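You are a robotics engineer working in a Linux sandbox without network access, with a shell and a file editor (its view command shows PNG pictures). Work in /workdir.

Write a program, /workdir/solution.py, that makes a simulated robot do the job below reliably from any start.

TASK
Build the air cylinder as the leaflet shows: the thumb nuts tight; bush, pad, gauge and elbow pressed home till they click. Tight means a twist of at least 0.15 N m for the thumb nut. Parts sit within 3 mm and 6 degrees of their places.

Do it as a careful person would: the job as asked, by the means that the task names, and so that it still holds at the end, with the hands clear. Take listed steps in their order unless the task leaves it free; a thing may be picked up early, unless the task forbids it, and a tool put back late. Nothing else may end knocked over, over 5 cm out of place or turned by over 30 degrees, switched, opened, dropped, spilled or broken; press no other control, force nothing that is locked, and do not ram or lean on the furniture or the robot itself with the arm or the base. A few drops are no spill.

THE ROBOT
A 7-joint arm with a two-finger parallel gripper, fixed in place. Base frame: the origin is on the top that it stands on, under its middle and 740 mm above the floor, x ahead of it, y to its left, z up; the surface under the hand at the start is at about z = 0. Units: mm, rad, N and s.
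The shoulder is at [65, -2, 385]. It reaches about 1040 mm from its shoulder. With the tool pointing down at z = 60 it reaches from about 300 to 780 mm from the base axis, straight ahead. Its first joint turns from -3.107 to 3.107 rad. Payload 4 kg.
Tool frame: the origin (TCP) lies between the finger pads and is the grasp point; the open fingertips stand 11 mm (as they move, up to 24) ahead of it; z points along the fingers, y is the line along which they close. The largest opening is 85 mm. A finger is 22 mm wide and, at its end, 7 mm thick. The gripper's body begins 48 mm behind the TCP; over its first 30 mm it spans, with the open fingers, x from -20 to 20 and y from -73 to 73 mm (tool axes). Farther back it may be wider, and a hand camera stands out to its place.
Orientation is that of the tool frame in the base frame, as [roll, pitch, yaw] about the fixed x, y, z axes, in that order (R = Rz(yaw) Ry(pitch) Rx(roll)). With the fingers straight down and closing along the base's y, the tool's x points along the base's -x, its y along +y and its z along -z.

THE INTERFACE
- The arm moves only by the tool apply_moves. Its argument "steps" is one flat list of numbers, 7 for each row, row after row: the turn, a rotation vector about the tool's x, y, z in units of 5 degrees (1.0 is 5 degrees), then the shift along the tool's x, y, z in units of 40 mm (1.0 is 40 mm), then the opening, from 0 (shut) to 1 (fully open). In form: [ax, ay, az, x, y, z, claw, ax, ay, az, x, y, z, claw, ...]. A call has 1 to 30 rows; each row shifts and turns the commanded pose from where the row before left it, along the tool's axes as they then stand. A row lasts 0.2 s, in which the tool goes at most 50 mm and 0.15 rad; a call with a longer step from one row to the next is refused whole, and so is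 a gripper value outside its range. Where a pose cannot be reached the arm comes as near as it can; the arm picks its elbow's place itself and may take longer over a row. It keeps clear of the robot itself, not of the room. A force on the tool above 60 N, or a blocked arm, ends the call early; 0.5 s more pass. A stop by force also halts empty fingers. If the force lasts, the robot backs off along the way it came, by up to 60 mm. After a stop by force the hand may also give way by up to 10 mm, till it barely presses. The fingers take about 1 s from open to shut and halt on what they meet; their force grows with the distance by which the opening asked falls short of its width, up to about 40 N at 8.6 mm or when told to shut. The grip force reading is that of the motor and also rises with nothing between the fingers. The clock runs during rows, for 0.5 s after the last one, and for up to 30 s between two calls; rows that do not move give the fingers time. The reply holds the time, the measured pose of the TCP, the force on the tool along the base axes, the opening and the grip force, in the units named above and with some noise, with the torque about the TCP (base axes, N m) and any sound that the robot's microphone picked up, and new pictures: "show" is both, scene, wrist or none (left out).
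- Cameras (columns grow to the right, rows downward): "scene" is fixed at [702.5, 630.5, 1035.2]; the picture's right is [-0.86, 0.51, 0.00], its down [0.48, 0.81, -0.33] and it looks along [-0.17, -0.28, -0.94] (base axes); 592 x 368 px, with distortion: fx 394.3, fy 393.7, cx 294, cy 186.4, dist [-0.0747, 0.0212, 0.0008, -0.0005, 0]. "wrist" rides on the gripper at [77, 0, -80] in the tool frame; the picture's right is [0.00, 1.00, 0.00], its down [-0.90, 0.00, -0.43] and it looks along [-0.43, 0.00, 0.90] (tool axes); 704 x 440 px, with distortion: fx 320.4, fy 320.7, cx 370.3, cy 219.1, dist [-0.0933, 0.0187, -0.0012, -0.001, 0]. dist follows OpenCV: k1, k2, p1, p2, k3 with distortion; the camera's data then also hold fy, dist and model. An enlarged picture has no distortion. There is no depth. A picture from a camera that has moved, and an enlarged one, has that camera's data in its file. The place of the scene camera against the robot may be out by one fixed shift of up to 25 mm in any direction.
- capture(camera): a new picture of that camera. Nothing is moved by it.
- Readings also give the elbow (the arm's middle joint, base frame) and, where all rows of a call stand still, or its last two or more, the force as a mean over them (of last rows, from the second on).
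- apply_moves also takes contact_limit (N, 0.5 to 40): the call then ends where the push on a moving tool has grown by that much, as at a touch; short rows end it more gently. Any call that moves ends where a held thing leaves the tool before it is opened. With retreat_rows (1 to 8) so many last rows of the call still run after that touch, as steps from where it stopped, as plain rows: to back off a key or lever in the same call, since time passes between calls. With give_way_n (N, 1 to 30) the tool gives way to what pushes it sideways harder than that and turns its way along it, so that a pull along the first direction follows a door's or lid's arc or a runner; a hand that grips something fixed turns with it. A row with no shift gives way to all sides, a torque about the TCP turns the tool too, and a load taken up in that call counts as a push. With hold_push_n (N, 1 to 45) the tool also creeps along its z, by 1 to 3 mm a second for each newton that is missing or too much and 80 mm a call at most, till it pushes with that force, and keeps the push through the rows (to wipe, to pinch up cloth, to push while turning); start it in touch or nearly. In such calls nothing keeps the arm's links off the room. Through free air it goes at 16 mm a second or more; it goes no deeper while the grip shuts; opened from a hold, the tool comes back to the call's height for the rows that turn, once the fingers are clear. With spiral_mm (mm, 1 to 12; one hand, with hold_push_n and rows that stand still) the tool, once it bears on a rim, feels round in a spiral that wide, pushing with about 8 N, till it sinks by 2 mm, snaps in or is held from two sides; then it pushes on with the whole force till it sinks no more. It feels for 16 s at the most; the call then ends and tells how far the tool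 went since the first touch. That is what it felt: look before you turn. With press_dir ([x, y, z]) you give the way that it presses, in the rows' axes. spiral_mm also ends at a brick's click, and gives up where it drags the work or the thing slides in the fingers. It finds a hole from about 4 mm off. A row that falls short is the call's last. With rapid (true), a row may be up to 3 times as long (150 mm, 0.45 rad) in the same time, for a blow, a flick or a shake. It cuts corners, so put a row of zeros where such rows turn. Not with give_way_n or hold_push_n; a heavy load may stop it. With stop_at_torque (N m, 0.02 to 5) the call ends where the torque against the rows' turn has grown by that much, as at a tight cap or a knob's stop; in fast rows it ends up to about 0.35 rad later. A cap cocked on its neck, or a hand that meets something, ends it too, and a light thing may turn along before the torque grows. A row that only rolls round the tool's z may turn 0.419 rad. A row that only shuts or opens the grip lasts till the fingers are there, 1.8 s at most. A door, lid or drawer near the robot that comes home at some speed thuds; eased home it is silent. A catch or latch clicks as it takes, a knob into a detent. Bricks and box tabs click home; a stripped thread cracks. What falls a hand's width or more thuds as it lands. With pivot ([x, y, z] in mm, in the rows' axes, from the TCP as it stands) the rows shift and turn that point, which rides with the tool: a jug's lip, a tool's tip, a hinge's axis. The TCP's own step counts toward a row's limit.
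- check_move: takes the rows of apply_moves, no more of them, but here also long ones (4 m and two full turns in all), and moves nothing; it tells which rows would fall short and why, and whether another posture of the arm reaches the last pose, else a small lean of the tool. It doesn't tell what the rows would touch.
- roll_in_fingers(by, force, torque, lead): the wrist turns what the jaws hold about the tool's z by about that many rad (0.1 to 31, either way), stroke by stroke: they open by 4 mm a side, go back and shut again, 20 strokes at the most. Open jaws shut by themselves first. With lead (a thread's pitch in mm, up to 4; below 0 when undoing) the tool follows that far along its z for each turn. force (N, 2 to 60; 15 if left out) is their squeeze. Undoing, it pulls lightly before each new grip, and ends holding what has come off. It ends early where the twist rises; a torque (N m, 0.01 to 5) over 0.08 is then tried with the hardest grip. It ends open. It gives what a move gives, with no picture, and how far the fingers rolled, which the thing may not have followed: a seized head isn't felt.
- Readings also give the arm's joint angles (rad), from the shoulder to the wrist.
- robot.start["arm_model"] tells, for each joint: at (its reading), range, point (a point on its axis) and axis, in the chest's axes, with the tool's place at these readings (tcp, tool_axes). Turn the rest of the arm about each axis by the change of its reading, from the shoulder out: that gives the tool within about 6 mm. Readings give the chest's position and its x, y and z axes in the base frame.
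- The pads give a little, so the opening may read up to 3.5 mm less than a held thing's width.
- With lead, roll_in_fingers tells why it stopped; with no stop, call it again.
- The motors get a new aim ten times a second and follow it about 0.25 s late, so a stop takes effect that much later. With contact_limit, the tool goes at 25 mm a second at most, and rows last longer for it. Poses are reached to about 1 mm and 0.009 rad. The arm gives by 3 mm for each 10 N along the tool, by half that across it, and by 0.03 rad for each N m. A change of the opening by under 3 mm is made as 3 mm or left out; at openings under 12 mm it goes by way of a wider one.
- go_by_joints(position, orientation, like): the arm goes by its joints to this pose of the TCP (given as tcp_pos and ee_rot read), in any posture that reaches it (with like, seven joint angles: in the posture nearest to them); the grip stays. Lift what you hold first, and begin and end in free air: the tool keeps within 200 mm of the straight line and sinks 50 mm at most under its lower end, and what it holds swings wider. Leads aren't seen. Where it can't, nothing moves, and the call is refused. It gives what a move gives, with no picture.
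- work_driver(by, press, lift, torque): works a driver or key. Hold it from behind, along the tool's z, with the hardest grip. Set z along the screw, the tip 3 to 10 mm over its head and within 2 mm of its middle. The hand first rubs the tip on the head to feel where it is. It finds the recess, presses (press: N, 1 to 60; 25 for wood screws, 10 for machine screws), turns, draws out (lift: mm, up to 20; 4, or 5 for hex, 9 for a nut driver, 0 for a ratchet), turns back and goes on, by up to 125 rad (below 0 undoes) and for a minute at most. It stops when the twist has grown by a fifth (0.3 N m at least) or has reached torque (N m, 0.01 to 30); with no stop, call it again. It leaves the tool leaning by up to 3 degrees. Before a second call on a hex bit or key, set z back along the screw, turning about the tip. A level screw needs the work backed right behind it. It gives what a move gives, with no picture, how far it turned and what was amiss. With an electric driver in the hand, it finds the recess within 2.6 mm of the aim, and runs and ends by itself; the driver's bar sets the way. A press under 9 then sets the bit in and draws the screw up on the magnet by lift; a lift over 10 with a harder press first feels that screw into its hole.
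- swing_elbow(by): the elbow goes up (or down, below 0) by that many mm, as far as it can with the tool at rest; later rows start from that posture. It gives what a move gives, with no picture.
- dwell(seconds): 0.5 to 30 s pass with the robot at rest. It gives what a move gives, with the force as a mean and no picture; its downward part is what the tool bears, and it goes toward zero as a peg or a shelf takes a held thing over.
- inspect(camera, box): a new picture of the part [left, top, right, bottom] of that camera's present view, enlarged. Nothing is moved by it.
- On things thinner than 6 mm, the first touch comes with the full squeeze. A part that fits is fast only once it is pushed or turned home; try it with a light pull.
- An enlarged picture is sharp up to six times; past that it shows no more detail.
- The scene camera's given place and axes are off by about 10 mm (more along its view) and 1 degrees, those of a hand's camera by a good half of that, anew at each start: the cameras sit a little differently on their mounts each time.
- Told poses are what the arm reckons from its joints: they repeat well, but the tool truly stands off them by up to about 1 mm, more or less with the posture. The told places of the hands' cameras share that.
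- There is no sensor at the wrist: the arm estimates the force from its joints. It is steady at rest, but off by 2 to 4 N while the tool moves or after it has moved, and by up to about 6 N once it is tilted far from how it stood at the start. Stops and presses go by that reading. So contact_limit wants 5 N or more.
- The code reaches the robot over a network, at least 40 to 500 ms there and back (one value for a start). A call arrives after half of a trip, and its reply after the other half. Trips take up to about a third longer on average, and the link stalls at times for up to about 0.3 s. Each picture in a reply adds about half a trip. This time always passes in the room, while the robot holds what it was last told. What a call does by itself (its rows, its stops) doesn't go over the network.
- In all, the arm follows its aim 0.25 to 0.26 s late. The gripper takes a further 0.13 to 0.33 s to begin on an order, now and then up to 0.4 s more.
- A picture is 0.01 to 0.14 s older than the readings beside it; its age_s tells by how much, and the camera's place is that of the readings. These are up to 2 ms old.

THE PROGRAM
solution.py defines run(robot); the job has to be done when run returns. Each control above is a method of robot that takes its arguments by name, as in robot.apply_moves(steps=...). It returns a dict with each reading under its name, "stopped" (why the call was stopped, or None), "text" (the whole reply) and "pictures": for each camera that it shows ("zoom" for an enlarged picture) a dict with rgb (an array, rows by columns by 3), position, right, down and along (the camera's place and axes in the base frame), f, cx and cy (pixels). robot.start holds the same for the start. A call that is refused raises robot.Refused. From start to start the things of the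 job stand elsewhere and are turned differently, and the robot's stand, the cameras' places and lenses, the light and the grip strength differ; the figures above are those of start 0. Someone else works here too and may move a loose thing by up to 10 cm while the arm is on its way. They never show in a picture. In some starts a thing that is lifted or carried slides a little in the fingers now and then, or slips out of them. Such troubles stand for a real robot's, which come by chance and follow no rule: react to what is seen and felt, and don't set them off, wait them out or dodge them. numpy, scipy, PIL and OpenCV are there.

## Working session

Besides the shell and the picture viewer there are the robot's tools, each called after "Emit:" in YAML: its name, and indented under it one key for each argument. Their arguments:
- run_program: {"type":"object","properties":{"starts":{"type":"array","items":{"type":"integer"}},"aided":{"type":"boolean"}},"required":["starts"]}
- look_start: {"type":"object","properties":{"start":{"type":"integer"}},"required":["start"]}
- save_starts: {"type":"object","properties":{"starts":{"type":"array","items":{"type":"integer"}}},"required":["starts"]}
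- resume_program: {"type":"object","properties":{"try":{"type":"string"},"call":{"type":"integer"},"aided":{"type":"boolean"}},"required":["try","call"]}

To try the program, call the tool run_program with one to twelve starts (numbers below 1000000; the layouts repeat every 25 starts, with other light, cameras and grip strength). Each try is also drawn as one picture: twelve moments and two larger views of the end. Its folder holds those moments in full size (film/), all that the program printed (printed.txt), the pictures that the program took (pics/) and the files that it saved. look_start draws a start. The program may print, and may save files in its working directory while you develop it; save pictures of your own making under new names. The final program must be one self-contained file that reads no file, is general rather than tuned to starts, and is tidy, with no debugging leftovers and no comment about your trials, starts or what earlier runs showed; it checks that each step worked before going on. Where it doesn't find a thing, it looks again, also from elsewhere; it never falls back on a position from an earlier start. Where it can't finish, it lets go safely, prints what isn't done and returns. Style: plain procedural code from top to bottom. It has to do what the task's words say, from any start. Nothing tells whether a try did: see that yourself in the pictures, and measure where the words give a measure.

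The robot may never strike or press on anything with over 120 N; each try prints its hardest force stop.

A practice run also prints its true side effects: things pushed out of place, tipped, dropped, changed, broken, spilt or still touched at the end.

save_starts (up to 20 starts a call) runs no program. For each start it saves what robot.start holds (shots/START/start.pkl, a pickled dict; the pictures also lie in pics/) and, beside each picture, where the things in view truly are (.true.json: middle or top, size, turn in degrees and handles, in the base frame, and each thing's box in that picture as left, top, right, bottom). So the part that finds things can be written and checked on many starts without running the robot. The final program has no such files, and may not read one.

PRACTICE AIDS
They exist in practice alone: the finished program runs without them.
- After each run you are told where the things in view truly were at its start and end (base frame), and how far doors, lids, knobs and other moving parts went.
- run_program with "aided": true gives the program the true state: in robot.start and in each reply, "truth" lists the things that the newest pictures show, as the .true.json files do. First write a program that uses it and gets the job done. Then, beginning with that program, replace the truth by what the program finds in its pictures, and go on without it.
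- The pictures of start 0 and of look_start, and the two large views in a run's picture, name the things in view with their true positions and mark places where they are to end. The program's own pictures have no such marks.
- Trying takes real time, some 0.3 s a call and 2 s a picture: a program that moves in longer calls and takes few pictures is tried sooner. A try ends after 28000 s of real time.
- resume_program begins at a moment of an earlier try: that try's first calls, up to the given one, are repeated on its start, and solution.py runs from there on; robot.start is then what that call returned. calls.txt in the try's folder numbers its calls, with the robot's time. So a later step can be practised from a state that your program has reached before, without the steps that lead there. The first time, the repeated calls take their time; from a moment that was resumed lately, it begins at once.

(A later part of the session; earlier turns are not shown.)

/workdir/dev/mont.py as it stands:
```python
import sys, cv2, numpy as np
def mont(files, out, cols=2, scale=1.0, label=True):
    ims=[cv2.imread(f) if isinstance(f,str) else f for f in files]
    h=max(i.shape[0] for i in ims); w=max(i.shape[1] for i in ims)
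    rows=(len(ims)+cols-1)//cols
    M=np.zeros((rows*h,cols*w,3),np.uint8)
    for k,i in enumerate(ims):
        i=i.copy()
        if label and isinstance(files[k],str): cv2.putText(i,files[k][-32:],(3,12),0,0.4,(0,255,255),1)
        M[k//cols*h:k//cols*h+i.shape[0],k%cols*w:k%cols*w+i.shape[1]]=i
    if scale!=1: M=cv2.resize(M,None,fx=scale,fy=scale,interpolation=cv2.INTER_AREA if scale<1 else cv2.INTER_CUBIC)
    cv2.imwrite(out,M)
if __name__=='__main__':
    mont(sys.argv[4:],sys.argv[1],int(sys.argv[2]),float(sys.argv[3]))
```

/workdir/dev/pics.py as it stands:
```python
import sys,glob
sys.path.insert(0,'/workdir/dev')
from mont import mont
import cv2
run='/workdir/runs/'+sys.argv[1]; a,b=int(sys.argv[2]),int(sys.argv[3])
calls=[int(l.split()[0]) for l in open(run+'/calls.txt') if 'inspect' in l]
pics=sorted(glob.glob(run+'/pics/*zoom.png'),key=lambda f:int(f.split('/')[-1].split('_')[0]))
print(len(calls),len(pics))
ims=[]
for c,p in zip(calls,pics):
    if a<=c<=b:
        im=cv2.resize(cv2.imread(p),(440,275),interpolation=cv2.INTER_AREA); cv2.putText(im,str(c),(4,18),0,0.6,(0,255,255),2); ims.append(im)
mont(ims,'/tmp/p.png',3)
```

Emit:
run_program:
  starts: [300,301,302,303,304,305,306,307,308,309,310,311]

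```text
start 300: the program ran to its end; ended at 2147 s after 989 calls; force stops 0; side effects: none; picture: runs/041_start300/film.png
truly, at the start (base frame, mm): clear barrel middle [521.0, 133.0, 35.0], turned -90.0 degrees; piston middle [798.0, 55.0, 66.0], turned -43.0 degrees; stop tube middle [876.0, 296.0, 10.0], turned 59.0 degrees; bumper ring middle [557.0, 364.0, 5.0], turned 72.0 degrees; return spring middle [696.0, 105.0, 31.0], turned -17.0 degrees; front cap middle [450.0, 405.0, 17.0], turned -122.0 degrees; thumb nut middle [532.0, 498.0, 11.0], turned -58.0 degrees; thumb nut middle [584.0, 414.0, 11.0], turned 93.0 degrees; thumb nut middle [382.0, 203.0, 20.0], turned -153.0 degrees; thumb nut middle [447.0, 147.0, 11.0], turned -96.0 degrees; guide bush middle [454.0, 207.0, 13.0], turned 7.0 degrees; rod pad middle [272.0, 97.0, 10.0], turned 77.0 degrees; small gauge middle [243.0, 315.0, 26.0], turned -80.0 degrees; port elbow middle [367.0, 111.0, 9.0], turned -49.0 degrees; air cylinder leaflet middle [524.0, -42.0, 133.0], turned -180.0 degrees
truly, at the end (base frame, mm): front cap middle [531.0, 272.0, 111.0], turned 180.0 degrees; thumb nut middle [561.0, 242.0, 126.0], turned -131.0 degrees; thumb nut middle [561.0, 304.0, 126.0], turned 32.0 degrees; thumb nut middle [499.0, 304.0, 126.0], turned -175.0 degrees; thumb nut middle [499.0, 242.0, 126.0], turned -112.0 degrees; guide bush middle [531.0, 272.0, 125.0], turned 79.0 degrees; rod pad middle [531.0, 272.0, 168.0], turned 48.0 degrees; small gauge middle [606.0, 273.0, 37.0], turned -141.0 degrees; port elbow middle [454.0, 278.0, 39.0], turned -180.0 degrees; nut board middle [308.0, 263.0, 11.0], turned -180.0 degrees; air cylinder leaflet middle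 [523.0, -45.0, 133.0], turned 179.0 degrees; piston board middle [733.0, 222.0, 14.0], turned 172.0 degrees
Trying again: the piston slipped out of the fingers.
Trying again: the nut slipped out of the fingers.
The air cylinder is built.

start 301: the program ran to its end; ended at 1807 s after 919 calls; force stops 0; side effects: none; picture: runs/041_start301/film.png
truly, at the start (base frame, mm): clear barrel middle [399.0, 201.0, 39.0], turned 48.0 degrees; piston middle [352.0, 388.0, 66.0], turned 167.0 degrees; stop tube middle [0.0, 441.0, 10.0], turned 167.0 degrees; bumper ring middle [291.0, 392.0, 5.0], turned 119.0 degrees; return spring middle [222.0, 98.0, 22.0], turned -86.0 degrees; front cap middle [742.0, 284.0, 17.0], turned 76.0 degrees; thumb nut middle [644.0, 83.0, 11.0], turned -16.0 degrees; thumb nut middle [410.0, 386.0, 11.0], turned 82.0 degrees; thumb nut middle [362.0, 56.0, 11.0], turned 21.0 degrees; thumb nut middle [626.0, 485.0, 11.0], turned -156.0 degrees; guide bush middle [280.0, 183.0, 13.0], turned 14.0 degrees; rod pad middle [543.0, 137.0, 10.0], turned 178.0 degrees; small gauge middle [565.0, 275.0, 26.0], turned 89.0 degrees; port elbow middle [491.0, 105.0, 19.0], turned -27.0 degrees
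truly, at the end (base frame, mm): clear barrel middle [371.0, 277.0, 65.0], turned 77.0 degrees; piston middle [371.0, 278.0, 102.0], turned 153.0 degrees; front cap middle [371.0, 278.0, 111.0], turned 0.0 degrees; thumb nut middle [339.0, 308.0, 126.0], turned 22.0 degrees; thumb nut middle [401.0, 308.0, 126.0], turned -170.0 degrees; thumb nut middle [339.0, 246.0, 126.0], turned 109.0 degrees; thumb nut middle [401.0, 246.0, 126.0], turned 75.0 degrees; guide bush middle [371.0, 278.0, 125.0], turned -76.0 degrees; rod pad middle [371.0, 278.0, 168.0], turned -151.0 degrees; small gauge middle [294.0, 277.0, 37.0], turned -136.0 degrees; port elbow middle [446.0, 272.0, 39.0], turned 0.0 degrees; nut board middle [583.0, 304.0, 11.0], turned -3.0 degrees; air cylinder leaflet middle [373.0, 594.0, 133.0], turned 0.0 degrees; piston board middle [148.0, 287.0, 14.0], turned 0.0 degrees
Trying again: the ring slipped out of the fingers.
The air cylinder is built.

start 302: the program ran to its end; ended at 2063 s after 975 calls; force stops 0; side effects: none; picture: runs/041_start302/film.png
truly, at the start (base frame, mm): clear barrel middle [503.0, 32.0, 35.0], turned -96.0 degrees; piston middle [635.0, 248.0, 66.0], turned -49.0 degrees; stop tube middle [536.0, 270.0, 10.0], turned 8.0 degrees; bumper ring middle [464.0, 100.0, 5.0], turned -31.0 degrees; return spring middle [859.0, 243.0, 31.0], turned 125.0 degrees; front cap middle [210.0, -8.0, 18.0], turned -5.0 degrees; thumb nut middle [475.0, 209.0, 19.0], turned -41.0 degrees; thumb nut middle [372.0, 153.0, 20.0], turned -51.0 degrees; thumb nut middle [575.0, 318.0, 11.0], turned 101.0 degrees; thumb nut middle [604.0, 73.0, 11.0], turned -9.0 degrees; guide bush middle [867.0, 57.0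, 13.0], turned 131.0 degrees; rod pad middle [235.0, 356.0, 10.0], turned -79.0 degrees; small gauge middle [465.0, 286.0, 17.0], turned 143.0 degrees; port elbow middle [308.0, 300.0, 9.0], turned 45.0 degrees; nut board middle [295.0, 132.0, 11.0], turned -162.0 degrees
truly, at the end (base frame, mm): front cap middle [531.0, 172.0, 111.0], turned 0.0 degrees; thumb nut middle [561.0, 142.0, 126.0], turned -118.0 degrees; small gauge middle [606.0, 173.0, 37.0], turned 99.0 degrees; piston board middle [778.0, 244.0, 14.0], turned -177.0 degrees; bronze silencer middle [945.0, 253.0, 29.0], turned 180.0 degrees; red coil cap middle [945.0, 195.0, 16.0], turned 180.0 degrees; bronze silencer middle [995.0, 253.0, 29.0], turned 180.0 degrees; blue coil cap middle [995.0, 195.0, 16.0], turned 180.0 degrees; solenoid coil middle [959.0, 133.0, 22.0], turned 180.0 degrees; yellow coil cap middle [1045.0, 253.0, 16.0], turned 180.0 degrees; coil board middle [995.0, 163.0, 11.0], turned 180.0 degrees; green coil cap middle [1045.0, 195.0, 16.0], turned 180.0 degrees; solenoid coil middle [959.0, 71.0, 22.0], turned 180.0 degrees; solenoid coil middle [1031.0, 133.0, 22.0], turned 180.0 degrees; solenoid coil middle [1031.0, 71.0, 22.0], turned 180.0 degrees
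Trying again: the nut slipped out of the fingers.
Stopped: no elbow was found within reach.
Not done: elbow.

start 303: the program ran to its end; ended at 1984 s after 880 calls; force stops 0; side effects: none; picture: runs/041_start303/film.png
truly, at the start (base frame, mm): clear barrel middle [322.0, -164.0, 44.0], turned 158.0 degrees; piston middle [503.0, 21.0, 66.0], turned -49.0 degrees; stop tube middle [686.0, -106.0, 10.0], turned -84.0 degrees; bumper ring middle [462.0, 193.0, 5.0], turned 177.0 degrees; return spring middle [672.0, -173.0, 22.0], turned 20.0 degrees; front cap middle [631.0, -364.0, 28.0], turned -37.0 degrees; thumb nut middle [473.0, -182.0, 11.0], turned -59.0 degrees; thumb nut middle [445.0, -289.0, 11.0], turned 126.0 degrees; thumb nut middle [585.0, -435.0, 11.0], turned -103.0 degrees; thumb nut middle [688.0, -296.0, 20.0], turned -164.0 degrees; guide bush middle [465.0, 5.0, 13.0], turned 84.0 degrees; rod pad middle [591.0, -513.0, 10.0], turned 68.0 degrees; small gauge middle [857.0, -358.0, 17.0], turned 142.0 degrees; port elbow middle [841.0, -226.0, 19.0], turned 131.0 degrees
truly, at the end (base frame, mm): clear barrel middle [564.0, -172.0, 65.0], turned 144.0 degrees; piston middle [564.0, -172.0, 102.0], turned -65.0 degrees; front cap middle [564.0, -172.0, 111.0], turned -45.0 degrees; thumb nut middle [520.0, -172.0, 126.0], turned -158.0 degrees; thumb nut middle [607.0, -172.0, 126.0], turned 105.0 degrees; thumb nut middle [564.0, -128.0, 126.0], turned -148.0 degrees; thumb nut middle [564.0, -216.0, 126.0], turned 148.0 degrees; guide bush middle [564.0, -172.0, 125.0], turned -110.0 degrees; rod pad middle [564.0, -172.0, 168.0], turned 98.0 degrees; small gauge middle [510.0, -118.0, 37.0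], turned 81.0 degrees; port elbow middle [614.0, -229.0, 39.0], turned -45.0 degrees; nut board middle [727.0, -321.0, 11.0], turned -45.0 degrees; air cylinder leaflet middle [753.0, 81.0, 133.0], turned -46.0 degrees; piston board middle [327.0, -75.0, 14.0], turned -59.0 degrees
The air cylinder is built.

start 304: the program ran to its end; ended at 1837 s after 867 calls; force stops 0; side effects: none; picture: runs/041_start304/film.png
truly, at the start (base frame, mm): clear barrel middle [407.0, 53.0, 35.0], turned -34.0 degrees; piston middle [256.0, 206.0, 75.0], turned 138.0 degrees; stop tube middle [218.0, 455.0, 10.0], turned -1.0 degrees; bumper ring middle [150.0, 448.0, 5.0], turned -165.0 degrees; return spring middle [439.0, 432.0, 22.0], turned -142.0 degrees; front cap middle [601.0, 12.0, 17.0], turned 80.0 degrees; thumb nut middle [481.0, 192.0, 11.0], turned 140.0 degrees; thumb nut middle [677.0, 280.0, 20.0], turned 70.0 degrees; thumb nut middle [517.0, 385.0, 11.0], turned -130.0 degrees; thumb nut middle [557.0, 106.0, 11.0], turned 106.0 degrees; guide bush middle [351.0, 322.0, 21.0], turned -37.0 degrees; rod pad middle [572.0, 433.0, 10.0], turned -156.0 degrees; small gauge middle [744.0, 343.0, 17.0], turned -63.0 degrees; port elbow middle [704.0, 213.0, 18.0], turned 68.0 degrees; solenoid coil middle [-9.0, 379.0, 22.0], turned 0.0 degrees; solenoid coil middle [-9.0, 317.0, 22.0], turned 0.0 degrees
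truly, at the end (base frame, mm): clear barrel middle [420.0, 277.0, 65.0], turned 42.0 degrees; piston middle [420.0, 278.0, 102.0], turned 123.0 degrees; front cap middle [420.0, 277.0, 111.0], turned 89.0 degrees; thumb nut middle [389.0, 246.0, 126.0], turned 164.0 degrees; thumb nut middle [389.0, 308.0, 126.0], turned 53.0 degrees; thumb nut middle [451.0, 308.0, 126.0], turned -167.0 degrees; thumb nut middle [451.0, 246.0, 126.0], turned 45.0 degrees; guide bush middle [420.0, 277.0, 125.0], turned -157.0 degrees; rod pad middle [420.0, 278.0, 168.0], turned -50.0 degrees; small gauge middle [344.0, 277.0, 37.0], turned -63.0 degrees; port elbow middle [496.0, 271.0, 39.0], turned -2.0 degrees; nut board middle [642.0, 287.0, 11.0], turned 0.0 degrees; air cylinder leaflet middle [409.0, 589.0, 133.0], turned -1.0 degrees; piston board middle [198.0, 287.0, 14.0], turned 0.0 degrees
The air cylinder is built.

start 305: the program ran to its end; ended at 2193 s after 1038 calls; force stops 0; side effects: none; picture: runs/041_start305/film.png
truly, at the start (base frame, mm): clear barrel middle [188.0, 376.0, 44.0], turned -22.0 degrees; piston middle [417.0, 135.0, 66.0], turned 33.0 degrees; stop tube middle [248.0, 417.0, 19.0], turned -7.0 degrees; bumper ring middle [450.0, 435.0, 5.0], turned -19.0 degrees; return spring middle [563.0, 131.0, 22.0], turned -15.0 degrees; front cap middle [668.0, 401.0, 26.0], turned 72.0 degrees; thumb nut middle [867.0, 190.0, 11.0], turned 51.0 degrees; thumb nut middle [466.0, 305.0, 19.0], turned 88.0 degrees; thumb nut middle [639.0, 297.0, 11.0], turned 87.0 degrees; thumb nut middle [822.0, 439.0, 11.0], turned -172.0 degrees; guide bush middle [177.0, 301.0, 13.0], turned 14.0 degrees; rod pad middle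 [692.0, 262.0, 19.0], turned 102.0 degrees; small gauge middle [548.0, 163.0, 17.0], turned 113.0 degrees; port elbow middle [510.0, 437.0, 19.0], turned 89.0 degrees; air cylinder leaflet middle [492.0, 578.0, 133.0], turned -2.0 degrees; piston board middle [283.0, 324.0, 14.0], turned 8.0 degrees
truly, at the end (base frame, mm): clear barrel middle [521.0, 277.0, 65.0], turned -93.0 degrees; piston middle [521.0, 277.0, 102.0], turned 43.0 degrees; front cap middle [521.0, 277.0, 111.0], turned 90.0 degrees; thumb nut middle [489.0, 308.0, 126.0], turned -22.0 degrees; thumb nut middle [551.0, 308.0, 126.0], turned -63.0 degrees; thumb nut middle [489.0, 246.0, 126.0], turned -157.0 degrees; thumb nut middle [551.0, 246.0, 126.0], turned 154.0 degrees; guide bush middle [521.0, 277.0, 125.0], turned -153.0 degrees; rod pad middle [521.0, 277.0, 168.0], turned 116.0 degrees; small gauge middle [444.0, 277.0, 37.0], turned -80.0 degrees; port elbow middle [596.0, 271.0, 39.0], turned 0.0 degrees; nut board middle [742.0, 287.0, 11.0], turned 0.0 degrees; air cylinder leaflet middle [492.0, 578.0, 133.0], turned -2.0 degrees; piston board middle [283.0, 324.0, 14.0], turned 8.0 degrees
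The air cylinder is built.

start 306: the program ran to its end; ended at 1934 s after 979 calls; force stops 0; side effects: none; picture: runs/041_start306/film.png
truly, at the start (base frame, mm): clear barrel middle [586.0, 298.0, 35.0], turned 171.0 degrees; piston middle [633.0, 301.0, 59.0], turned 65.0 degrees; stop tube middle [564.0, 106.0, 10.0], turned 143.0 degrees; bumper ring middle [754.0, 35.0, 5.0], turned 134.0 degrees; return spring middle [598.0, 45.0, 22.0], turned 1.0 degrees; front cap middle [423.0, 248.0, 20.0], turned 85.0 degrees; thumb nut middle [466.0, 131.0, 19.0], turned -46.0 degrees; thumb nut middle [586.0, 233.0, 11.0], turned -95.0 degrees; thumb nut middle [314.0, -14.0, 11.0], turned 168.0 degrees; thumb nut middle [418.0, 109.0, 11.0], turned 130.0 degrees; guide bush middle [515.0, 15.0, 13.0], turned -63.0 degrees; rod pad middle [208.0, -47.0, 10.0], turned 40.0 degrees; small gauge middle [304.0, 302.0, 17.0], turned -141.0 degrees; port elbow middle [207.0, 304.0, 19.0], turned 42.0 degrees; nut board middle [308.0, 163.0, 11.0], turned -180.0 degrees
truly, at the end (base frame, mm): front cap middle [530.0, 173.0, 111.0], turned 90.0 degrees; thumb nut middle [561.0, 204.0, 126.0], turned 62.0 degrees; thumb nut middle [499.0, 142.0, 126.0], turned -110.0 degrees; thumb nut middle [499.0, 204.0, 126.0], turned 142.0 degrees; thumb nut middle [561.0, 142.0, 126.0], turned -4.0 degrees; guide bush middle [530.0, 173.0, 125.0], turned 31.0 degrees; rod pad middle [530.0, 174.0, 168.0], turned 38.0 degrees; small gauge middle [606.0, 173.0, 37.0], turned 128.0 degrees; port elbow middle [454.0, 178.0, 39.0], turned -178.0 degrees; nut board middle [308.0, 163.0, 11.0], turned -180.0 degrees; air cylinder leaflet middle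 [567.0, -134.0, 133.0], turned -180.0 degrees; piston board middle [797.0, 209.0, 14.0], turned -174.0 degrees
Trying again: the nut slipped out of the fingers.
Trying again: the bush slipped out of the fingers.
Trying again: the bush slipped out of the fingers.
The air cylinder is built.

start 307: the program ran to its end; ended at 2172 s after 1059 calls; force stops 0; side effects: none; picture: runs/041_start307/film.png
truly, at the start (base frame, mm): clear barrel middle [294.0, -180.0, 35.0], turned 52.0 degrees; piston middle [294.0, 290.0, 14.0], turned 26.0 degrees; stop tube middle [559.0, -38.0, 10.0], turned -143.0 degrees; bumper ring middle [357.0, -126.0, 5.0], turned 92.0 degrees; return spring middle [494.0, -230.0, 22.0], turned -143.0 degrees; front cap middle [376.0, -283.0, 17.0], turned 136.0 degrees; thumb nut middle [862.0, -174.0, 11.0], turned 15.0 degrees; thumb nut middle [421.0, -202.0, 11.0], turned -172.0 degrees; thumb nut middle [556.0, 55.0, 11.0], turned -12.0 degrees; thumb nut middle [628.0, -52.0, 11.0], turned -161.0 degrees; guide bush middle [482.0, 138.0, 13.0], turned -25.0 degrees; rod pad middle [765.0, -305.0, 10.0], turned -96.0 degrees; small gauge middle [698.0, -187.0, 26.0], turned -120.0 degrees; port elbow middle [545.0, -343.0, 9.0], turned 20.0 degrees; air cylinder leaflet middle [718.0, 107.0, 133.0], turned -46.0 degrees; nut board middle [657.0, -251.0, 11.0], turned -45.0 degrees
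truly, at the end (base frame, mm): clear barrel middle [492.0, -101.0, 65.0], turned 142.0 degrees; piston middle [493.0, -101.0, 102.0], turned -25.0 degrees; stop tube middle [493.0, -100.0, 60.0], turned 147.0 degrees; return spring middle [492.0, -101.0, 72.0], turned -128.0 degrees; front cap middle [492.0, -101.0, 111.0], turned 135.0 degrees; thumb nut middle [493.0, -57.0, 126.0], turned 167.0 degrees; thumb nut middle [449.0, -101.0, 126.0], turned 162.0 degrees; thumb nut middle [493.0, -145.0, 126.0], turned 31.0 degrees; thumb nut middle [537.0, -101.0, 126.0], turned 150.0 degrees; guide bush middle [492.0, -101.0, 125.0], turned 32.0 degrees; rod pad middle [493.0, -101.0, 168.0], turned -66.0 degrees; small gauge middle [439.0, -47.0, 37.0], turned 60.0 degrees; port elbow middle [543.0, -159.0, 39.0], turned -45.0 degrees; nut board middle [657.0, -251.0, 11.0], turned -45.0 degrees; air cylinder leaflet middle [718.0, 107.0, 133.0], turned -46.0 degrees; piston board middle [313.0, 69.0, 14.0], turned -57.0 degrees
Trying again: the piston slipped out of the fingers.
Trying again: the ring slipped out of the fingers.
Trying again: the cap slipped out of the fingers.
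Trying again: the nut slipped out of the fingers.
Trying again: the nut slipped out of the fingers.
Trying again: the nut slipped out of the fingers.
Trying again: the elbow slipped out of the fingers.
The air cylinder is built.

start 308: the program ran to its end; ended at 1779 s after 869 calls; force stops 0; side effects: none; picture: runs/041_start308/film.png
truly, at the start (base frame, mm): clear barrel middle [491.0, -213.0, 39.0], turned 97.0 degrees; piston middle [621.0, -58.0, 66.0], turned 145.0 degrees; stop tube middle [484.0, 111.0, 10.0], turned -59.0 degrees; bumper ring middle [348.0, -142.0, 14.0], turned 128.0 degrees; return spring middle [421.0, -12.0, 31.0], turned -89.0 degrees; front cap middle [460.0, -381.0, 17.0], turned 55.0 degrees; thumb nut middle [939.0, -227.0, 11.0], turned 177.0 degrees; thumb nut middle [562.0, -401.0, 11.0], turned 90.0 degrees; thumb nut middle [664.0, -556.0, 11.0], turned 21.0 degrees; thumb nut middle [690.0, -74.0, 11.0], turned 143.0 degrees; guide bush middle [378.0, 77.0, 22.0], turned -86.0 degrees; rod pad middle [761.0, -127.0, 10.0], turned -67.0 degrees; small gauge middle [674.0, -173.0, 17.0], turned 115.0 degrees; port elbow middle [576.0, -294.0, 9.0], turned 116.0 degrees; solenoid coil middle [332.0, 204.0, 22.0], turned -45.0 degrees; solenoid coil middle [289.0, 160.0, 22.0], turned -45.0 degrees
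truly, at the end (base frame, mm): clear barrel middle [564.0, -172.0, 65.0], turned 52.0 degrees; piston middle [565.0, -172.0, 102.0], turned 154.0 degrees; front cap middle [564.0, -172.0, 111.0], turned 45.0 degrees; thumb nut middle [564.0, -216.0, 126.0], turned 160.0 degrees; thumb nut middle [607.0, -172.0, 126.0], turned 91.0 degrees; thumb nut middle [564.0, -128.0, 126.0], turned 176.0 degrees; thumb nut middle [520.0, -172.0, 126.0], turned -169.0 degrees; guide bush middle [564.0, -172.0, 125.0], turned -148.0 degrees; rod pad middle [565.0, -172.0, 168.0], turned -97.0 degrees; small gauge middle [510.0, -118.0, 37.0], turned -156.0 degrees; port elbow middle [613.0, -229.0, 39.0], turned -46.0 degrees; nut board middle [728.0, -322.0, 11.0], turned -45.0 degrees; air cylinder leaflet middle [780.0, 44.0, 133.0], turned -45.0 degrees; piston board middle [348.0, -46.0, 14.0], turned -56.0 degrees
The air cylinder is built.

start 309: the program ran to its end; ended at 1935 s after 953 calls; force stops 0; side effects: none; picture: runs/041_start309/film.png
truly, at the start (base frame, mm): clear barrel middle [606.0, -7.0, 35.0], turned 53.0 degrees; piston middle [474.0, 74.0, 66.0], turned -21.0 degrees; stop tube middle [300.0, 20.0, 19.0], turned -98.0 degrees; bumper ring middle [510.0, -287.0, 5.0], turned 177.0 degrees; return spring middle [439.0, -194.0, 22.0], turned -1.0 degrees; front cap middle [911.0, -233.0, 18.0], turned -12.0 degrees; thumb nut middle [716.0, -511.0, 11.0], turned -30.0 degrees; thumb nut middle [465.0, -245.0, 11.0], turned -159.0 degrees; thumb nut middle [607.0, -93.0, 11.0], turned -16.0 degrees; thumb nut middle [649.0, -220.0, 19.0], turned 117.0 degrees; guide bush middle [330.0, 66.0, 22.0], turned -21.0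 degrees; rod pad middle [673.0, -288.0, 19.0], turned -138.0 degrees; small gauge middle [688.0, -172.0, 17.0], turned -163.0 degrees; port elbow middle [573.0, -444.0, 19.0], turned -143.0 degrees
truly, at the end (base frame, mm): clear barrel middle [563.0, -172.0, 65.0], turned 129.0 degrees; piston middle [564.0, -173.0, 102.0], turned -51.0 degrees; front cap middle [564.0, -173.0, 111.0], turned 45.0 degrees; thumb nut middle [564.0, -128.0, 126.0], turned 120.0 degrees; thumb nut middle [564.0, -216.0, 126.0], turned 138.0 degrees; thumb nut middle [520.0, -172.0, 126.0], turned -161.0 degrees; thumb nut middle [607.0, -172.0, 126.0], turned 43.0 degrees; guide bush middle [564.0, -173.0, 125.0], turned -81.0 degrees; rod pad middle [564.0, -173.0, 168.0], turned -123.0 degrees; small gauge middle [510.0, -118.0, 37.0], turned 32.0 degrees; port elbow middle [614.0, -230.0, 39.0], turned -40.0 degrees; nut board middle [745.0, -303.0, 11.0], turned -45.0 degrees; air cylinder leaflet middle [787.0, 45.0, 133.0], turned -46.0 degrees; piston board middle [332.0, -55.0, 14.0], turned -33.0 degrees
Trying again: the nut slipped out of the fingers.
The air cylinder is built.

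start 310: the program ran to its end; ended at 1949 s after 878 calls; force stops 0; side effects: none; picture: runs/041_start310/film.png
truly, at the start (base frame, mm): clear barrel middle [39.0, 400.0, 40.0], turned -125.0 degrees; piston middle [285.0, 400.0, 66.0], turned 137.0 degrees; stop tube middle [213.0, 58.0, 10.0], turned -109.0 degrees; bumper ring middle [160.0, 224.0, 14.0], turned 155.0 degrees; return spring middle [297.0, 171.0, 22.0], turned -135.0 degrees; front cap middle [453.0, 133.0, 17.0], turned 93.0 degrees; thumb nut middle [357.0, 400.0, 11.0], turned 66.0 degrees; thumb nut middle [547.0, 477.0, 11.0], turned 53.0 degrees; thumb nut middle [357.0, 353.0, 11.0], turned 21.0 degrees; thumb nut middle [342.0, 193.0, 11.0], turned 87.0 degrees; guide bush middle [157.0, 384.0, 22.0], turned 128.0 degrees; rod pad middle [607.0, 217.0, 19.0], turned -91.0 degrees; small gauge middle [429.0, 402.0, 17.0], turned -150.0 degrees; port elbow middle [302.0, 242.0, 17.0], turned 82.0 degrees; air cylinder leaflet middle [296.0, 577.0, 133.0], turned 5.0 degrees; piston board middle [141.0, 293.0, 14.0], turned -1.0 degrees
truly, at the end (base frame, mm): clear barrel middle [371.0, 277.0, 65.0], turned 101.0 degrees; piston middle [371.0, 277.0, 102.0], turned 167.0 degrees; stop tube middle [371.0, 277.0, 60.0], turned -128.0 degrees; return spring middle [371.0, 276.0, 72.0], turned -105.0 degrees; front cap middle [370.0, 277.0, 111.0], turned 90.0 degrees; thumb nut middle [401.0, 308.0, 126.0], turned 35.0 degrees; thumb nut middle [401.0, 246.0, 126.0], turned 54.0 degrees; thumb nut middle [339.0, 246.0, 126.0], turned -70.0 degrees; thumb nut middle [339.0, 308.0, 126.0], turned -52.0 degrees; guide bush middle [370.0, 277.0, 125.0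], turned -21.0 degrees; rod pad middle [371.0, 277.0, 168.0], turned -60.0 degrees; small gauge middle [294.0, 277.0, 37.0], turned -30.0 degrees; port elbow middle [446.0, 271.0, 39.0], turned -3.0 degrees; nut board middle [606.0, 282.0, 11.0], turned -6.0 degrees; piston board middle [141.0, 293.0, 14.0], turned -1.0 degrees; air cylinder leaflet middle [296.0, 577.0, 133.0], turned 5.0 degrees
The air cylinder is built.

start 311: the program ran to its end; ended at 1798 s after 890 calls; force stops 0; side effects: none; picture: runs/041_start311/film.png
truly, at the start (base frame, mm): clear barrel middle [137.0, 543.0, 35.0], turned 41.0 degrees; piston middle [227.0, 147.0, 75.0], turned -45.0 degrees; stop tube middle [295.0, 441.0, 10.0], turned 65.0 degrees; bumper ring middle [197.0, 377.0, 10.0], turned -165.0 degrees; return spring middle [501.0, 316.0, 30.0], turned -11.0 degrees; front cap middle [563.0, 12.0, 17.0], turned -106.0 degrees; thumb nut middle [382.0, 120.0, 11.0], turned 180.0 degrees; thumb nut middle [673.0, 233.0, 20.0], turned -54.0 degrees; thumb nut middle [665.0, 277.0, 20.0], turned 165.0 degrees; thumb nut middle [451.0, 440.0, 11.0], turned 92.0 degrees; guide bush middle [495.0, 177.0, 13.0], turned -174.0 degrees; rod pad middle [506.0, 104.0, 10.0], turned 67.0 degrees; small gauge middle [394.0, 164.0, 17.0], turned -57.0 degrees; port elbow middle [774.0, 268.0, 9.0], turned 178.0 degrees; solenoid coil middle [-9.0, 379.0, 22.0], turned 0.0 degrees; solenoid coil middle [-9.0, 317.0, 22.0], turned 0.0 degrees
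truly, at the end (base frame, mm): clear barrel middle [421.0, 277.0, 65.0], turned -125.0 degrees; piston middle [421.0, 276.0, 102.0], turned -143.0 degrees; front cap middle [421.0, 277.0, 111.0], turned -90.0 degrees; thumb nut middle [389.0, 246.0, 126.0], turned 110.0 degrees; thumb nut middle [389.0, 308.0, 126.0], turned -122.0 degrees; thumb nut middle [451.0, 246.0, 126.0], turned 88.0 degrees; thumb nut middle [451.0, 308.0, 126.0], turned 129.0 degrees; guide bush middle [421.0, 277.0, 125.0], turned -174.0 degrees; rod pad middle [421.0, 276.0, 168.0], turned 97.0 degrees; small gauge middle [344.0, 277.0, 37.0], turned 154.0 degrees; port elbow middle [496.0, 271.0, 39.0], turned 0.0 degrees; nut board middle [633.0, 299.0, 11.0], turned 2.0 degrees; air cylinder leaflet middle [411.0, 582.0, 133.0], turned 0.0 degrees; piston board middle [199.0, 249.0, 14.0], turned 5.0 degrees
The air cylinder is built.
```

```bash
cd /workdir; awk '/check gauge/{f=1} f' runs/041_start302/log.txt | cut -c1-170 | grep -v "no route" | head -50; echo -----; awk '/check gauge/{f=1} f' runs/041_start309/log.txt | cut -c1-170 | grep -v "no route" | tail -32
```

```text
[789 1632s] check gauge 2 1.78 [-0.3 -0.9  0.6] [-0.6  0.7  5.4]
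[793 1638s] locate elbow 48.50 [1.51, 1.5, 0.98, 0.98]
[793 1638s]   at 1.51 [288.3 296.3  10.5] tilt 94.11 low 0.12 moved [0.1 0.6 0.8]
[793 1638s] plan seat 7.84 27.20 [64, 30] -142.80
[795 1654s] pick elbow agree 0.80 merit 0.58 shift [ 0.5  0.1 -0.3] open 41.20
[798 1659s] gripped 27.20 of 27.20 off [ 0.7 -0.2 -2.6] 35.90
[805 1673s] locate elbow 48.50 [1.54, 1.54, 0.94]
[805 1673s]   at 1.54 [289.7 295.9   9.9] tilt 93.75 low -0.18 moved [ 1.4 -0.5 -0.4]
[805 1673s] plan port 8.46 27.20 [34, 60] -132.75
[807 1678s] pick elbow agree 0.84 merit 0.56 shift [-0.6  0.9 -0. ] open 41.20
[810 1683s] gripped 27.20 of 27.20 off [ 0.4 -0.5  0.5] 36.00
[814 1697s]   < go_by_joints None q [ 0.5  0.4 -0.1  1.4  0.   1.3 -0. ] F [ 0.7 -0.8  0. ] | 
[822 1717s] load elbow 0.66 0.64 shift [ 0.  -0.4 -0.3] turn [-0.3 -1.2  0.8] w 27.20
[825 1721s] lined [ 0.5  0.9 -0.4] F [ 0.5 -0.1  0.8]
[826 1723s] lowered to 28.68 of 20 off [0.  0.8] F [ 0.  -0.4  1. ]
[827 1726s]   < apply_moves stopped in row 3: it sank and bears again, or is held from two sides; the commanded pose is now the measured one q [ 1.1  1.3 -0.1  2.2  1.9  
[827 1726s] spiral to 20.87 off [-0.   1.2] tcp_pos: [436.2, 183.7, 53.8] mean force: [-0.48, -0.02, 3.65] torque: [0.51, -0.13, 0.12] grip_width: 27.2 finger_force: 36.3
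[835 1746s] locate elbow 48.50 [1.58]
[835 1746s]   at 1.58 [453.4 172.5  21.5] tilt 0.07 low 21.47 moved [-0.8 -1.   1.3]
[835 1746s] plan seat 3.78 27.20 [0, 0] -18.46
[837 1754s] pick elbow agree 0.83 merit 0.68 shift [ 0.8  0.2 -0.1] open 41.20
[840 1759s] gripped 26.80 of 27.20 off [-0.3 -0.2 -0.1] 35.90
[847 1767s] load elbow 0.79 0.77 shift [-3.3 -0.8  3.3] turn [-1.1  2.  -0.2] w 26.80
[850 1771s] lined [ 0.2  1.1 -0.2] F [ 3.2 -2.6  1.1]
[851 1772s] lowered to 25.38 of 20 off [-0.1 -0.6] F [ 2.5 -2.4  1. ]
[858 1785s] check elbow 2 0.06 [-1.4  0.2  2. ] [2.1 1.5 7.2]
[862 1790s] check elbow 2 -0.05 [-1.2  1.3  3.6] [3.4 1.6 2. ]
[866 1796s] locate elbow 48.50 [0.0]
[870 1805s] locate elbow 170 [0.65, 0.62, 0.6, 0.56]
[874 1814s] locate elbow 100 [0.13]
[917 1921s]   < go_by_joints None q [ 0.5  0.4 -0.1  1.4  0.   1.3 -0. ] F [ 1.  -1.8  0.7] | 
[963 2020s] stock elbow 0.80 [943.8 251.3  28.4] 177.47
[967 2037s] locate elbow 48.50 [0.9, 0.8, 0.78, 0.78]
[971 2049s] locate elbow 48.50 [0.82, 0.78, 0.73, 0.72]
[975 2063s] locate elbow 170 [0.75, 0.74, 0.73, 0.72]
[975 2063s] Traceback (most recent call last):
  File "solution.py", line 2074, in run
    fit_part(kind, seat_of(kind, ORDER.count(kind) - left.count(kind)))
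    ~~~~~~~~^^^^^^^^^^^^^^^^^^^^^^^^^^^^^^^^^^^^^^^^^^^^^^^^^^^^^^^^^^^
  File "solution.py", line 2017, in fit_part
    thing, move = next_move(kind, seat)
                  ~~~~~~~~~^^^^^^^^^^^^
  File "solution.py", line 1988, in next_move
    raise LookupError(f'no {kind} was found within reach')
LookupError: no elbow was found within reach

[975 2063s] end real 2811.40 cpu 151.26
-----
[874 1807s] lined [-0.4 -0.6  0.4] F [-0.4 -0.9  1.4]
[875 1808s] lowered to 20.94 of 20 off [0.9 1.2] F [-0.8  0.   3. ]
[882 1819s] locate elbow 48.50 [1.62]
[882 1819s]   at 1.62 [ 617.2 -226.3   21.7] tilt 0.17 low 21.71 moved [-0.9 -1.2  0.6]
[882 1819s] plan front None None [] -31.34
[888 1834s] swivelled 4 [0.  0.2 0.6] [-0.7 -0.1  1. ]
[894 1842s] locate elbow 48.50 [1.64]
[894 1842s]   at 1.64 [ 616.8 -226.5   22. ] tilt 0.58 low 21.99 moved [-0.5 -0.1  0.3]
[894 1842s] plan seat 2.21 27.20 [15, 15] 4.11
[896 1847s] pick elbow agree 0.83 merit 0.68 shift [-0.1  0.2 -0.3] open 41.20
[899 1852s] gripped 26.80 of 27.20 off [ 0.2 -0.3 -0.5] 35.00
[905 1858s] load elbow 0.78 0.78 shift [-2.2 -1.1  2.6] turn [ 0.2  2.7 -0.2] w 26.80
[906 1860s] lined [ 0.  -0.2 -0.1] F [-0.2 -0.8  0.9]
[907 1861s] lowered to 29.08 of 20 off [-0.4  0.2] F [-0.7 -1.7  1.1]
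[908 1864s]   < apply_moves stopped in row 3: it sank and bears again, or is held from two sides; the commanded pose is now the measured one q [-0.4  1.4  0.3  0.6 -0.4  
[908 1864s] spiral to 20.55 off [-0.2  2.9] tcp_pos: [620.1, -236.1, 69.6] mean force: [-3.5, -0.09, 6.93] torque: [0.02, 0.07, -0.09] grip_width: 26.8 finger_force: 34.3
[915 1873s] check elbow 2 1.70 [ 0.  -0.2 -1.5] [-0.3  0.3  3.3]
[919 1879s] locate elbow 48.50 [1.73]
[919 1879s]   at 1.73 [ 617.4 -226.4   21.7] tilt 0.15 low 21.65 moved [ 0.4 -2.5  1.3]
[919 1879s] plan seat 2.21 27.20 [15, 15] 2.79
[921 1884s] pick elbow agree 0.85 merit 0.65 shift [-0.5  0.2 -0.2] open 41.20
[924 1888s] gripped 27.30 of 27.20 off [ 0.2  0.  -0.2] 34.20
[929 1893s] load elbow 0.74 0.72 shift [-2.2 -1.1  2.3] turn [ 0.3  2.4 -0.3] w 27.30
[932 1897s] lined [-0.4  0.   0. ] F [-0.7 -1.   0.1]
[933 1899s] lowered to 29.33 of 20 off [ 0.6 -0.6] F [-0.2 -1.4 -0.3]
[934 1904s]   < apply_moves stopped in row 3: it sank and bears again, or is held from two sides; the commanded pose is now the measured one q [-0.3  1.3  0.3  0.7 -0.4  
[934 1904s] spiral to 20.42 off [-0.6  2.8] tcp_pos: [619.5, -234.6, 68.9] mean force: [-1.8, -1.13, 6.91] torque: [0.07, 0.03, -0.07] grip_width: 27.3 finger_force: 35.6
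[941 1913s] check elbow 2 1.59 [ 0.1  0.1 -1.4] [-0.4  0.4  1.8]
[946 1923s] touch [-0.3 -0.1  1.5] [-1.2 -0.5  2.5] room 9.91 slant -0.15
[947 1927s] pressed [ 1.3 -0.8 -0.3] tcp_pos: [614.5, -220.2, 82.0] mean force: [-12.99, 4.13, 36.04] torque: [-0.01, 0.03, -0.14] grip_width: 0.0 finger_force: 25.0 hear
[953 1935s] check elbow 2 1.65 [-0.2  0.1  0.6] [-0.1  0.2  5. ]
[953 1935s] end real 2644.52 cpu 104.82
```

```bash
cd /workdir && python3 dev/pics.py 041_start302 821 875; grep -n "side effects\|truly" runs/041_start302/printed.txt | head -3
```

```text
175 175
```

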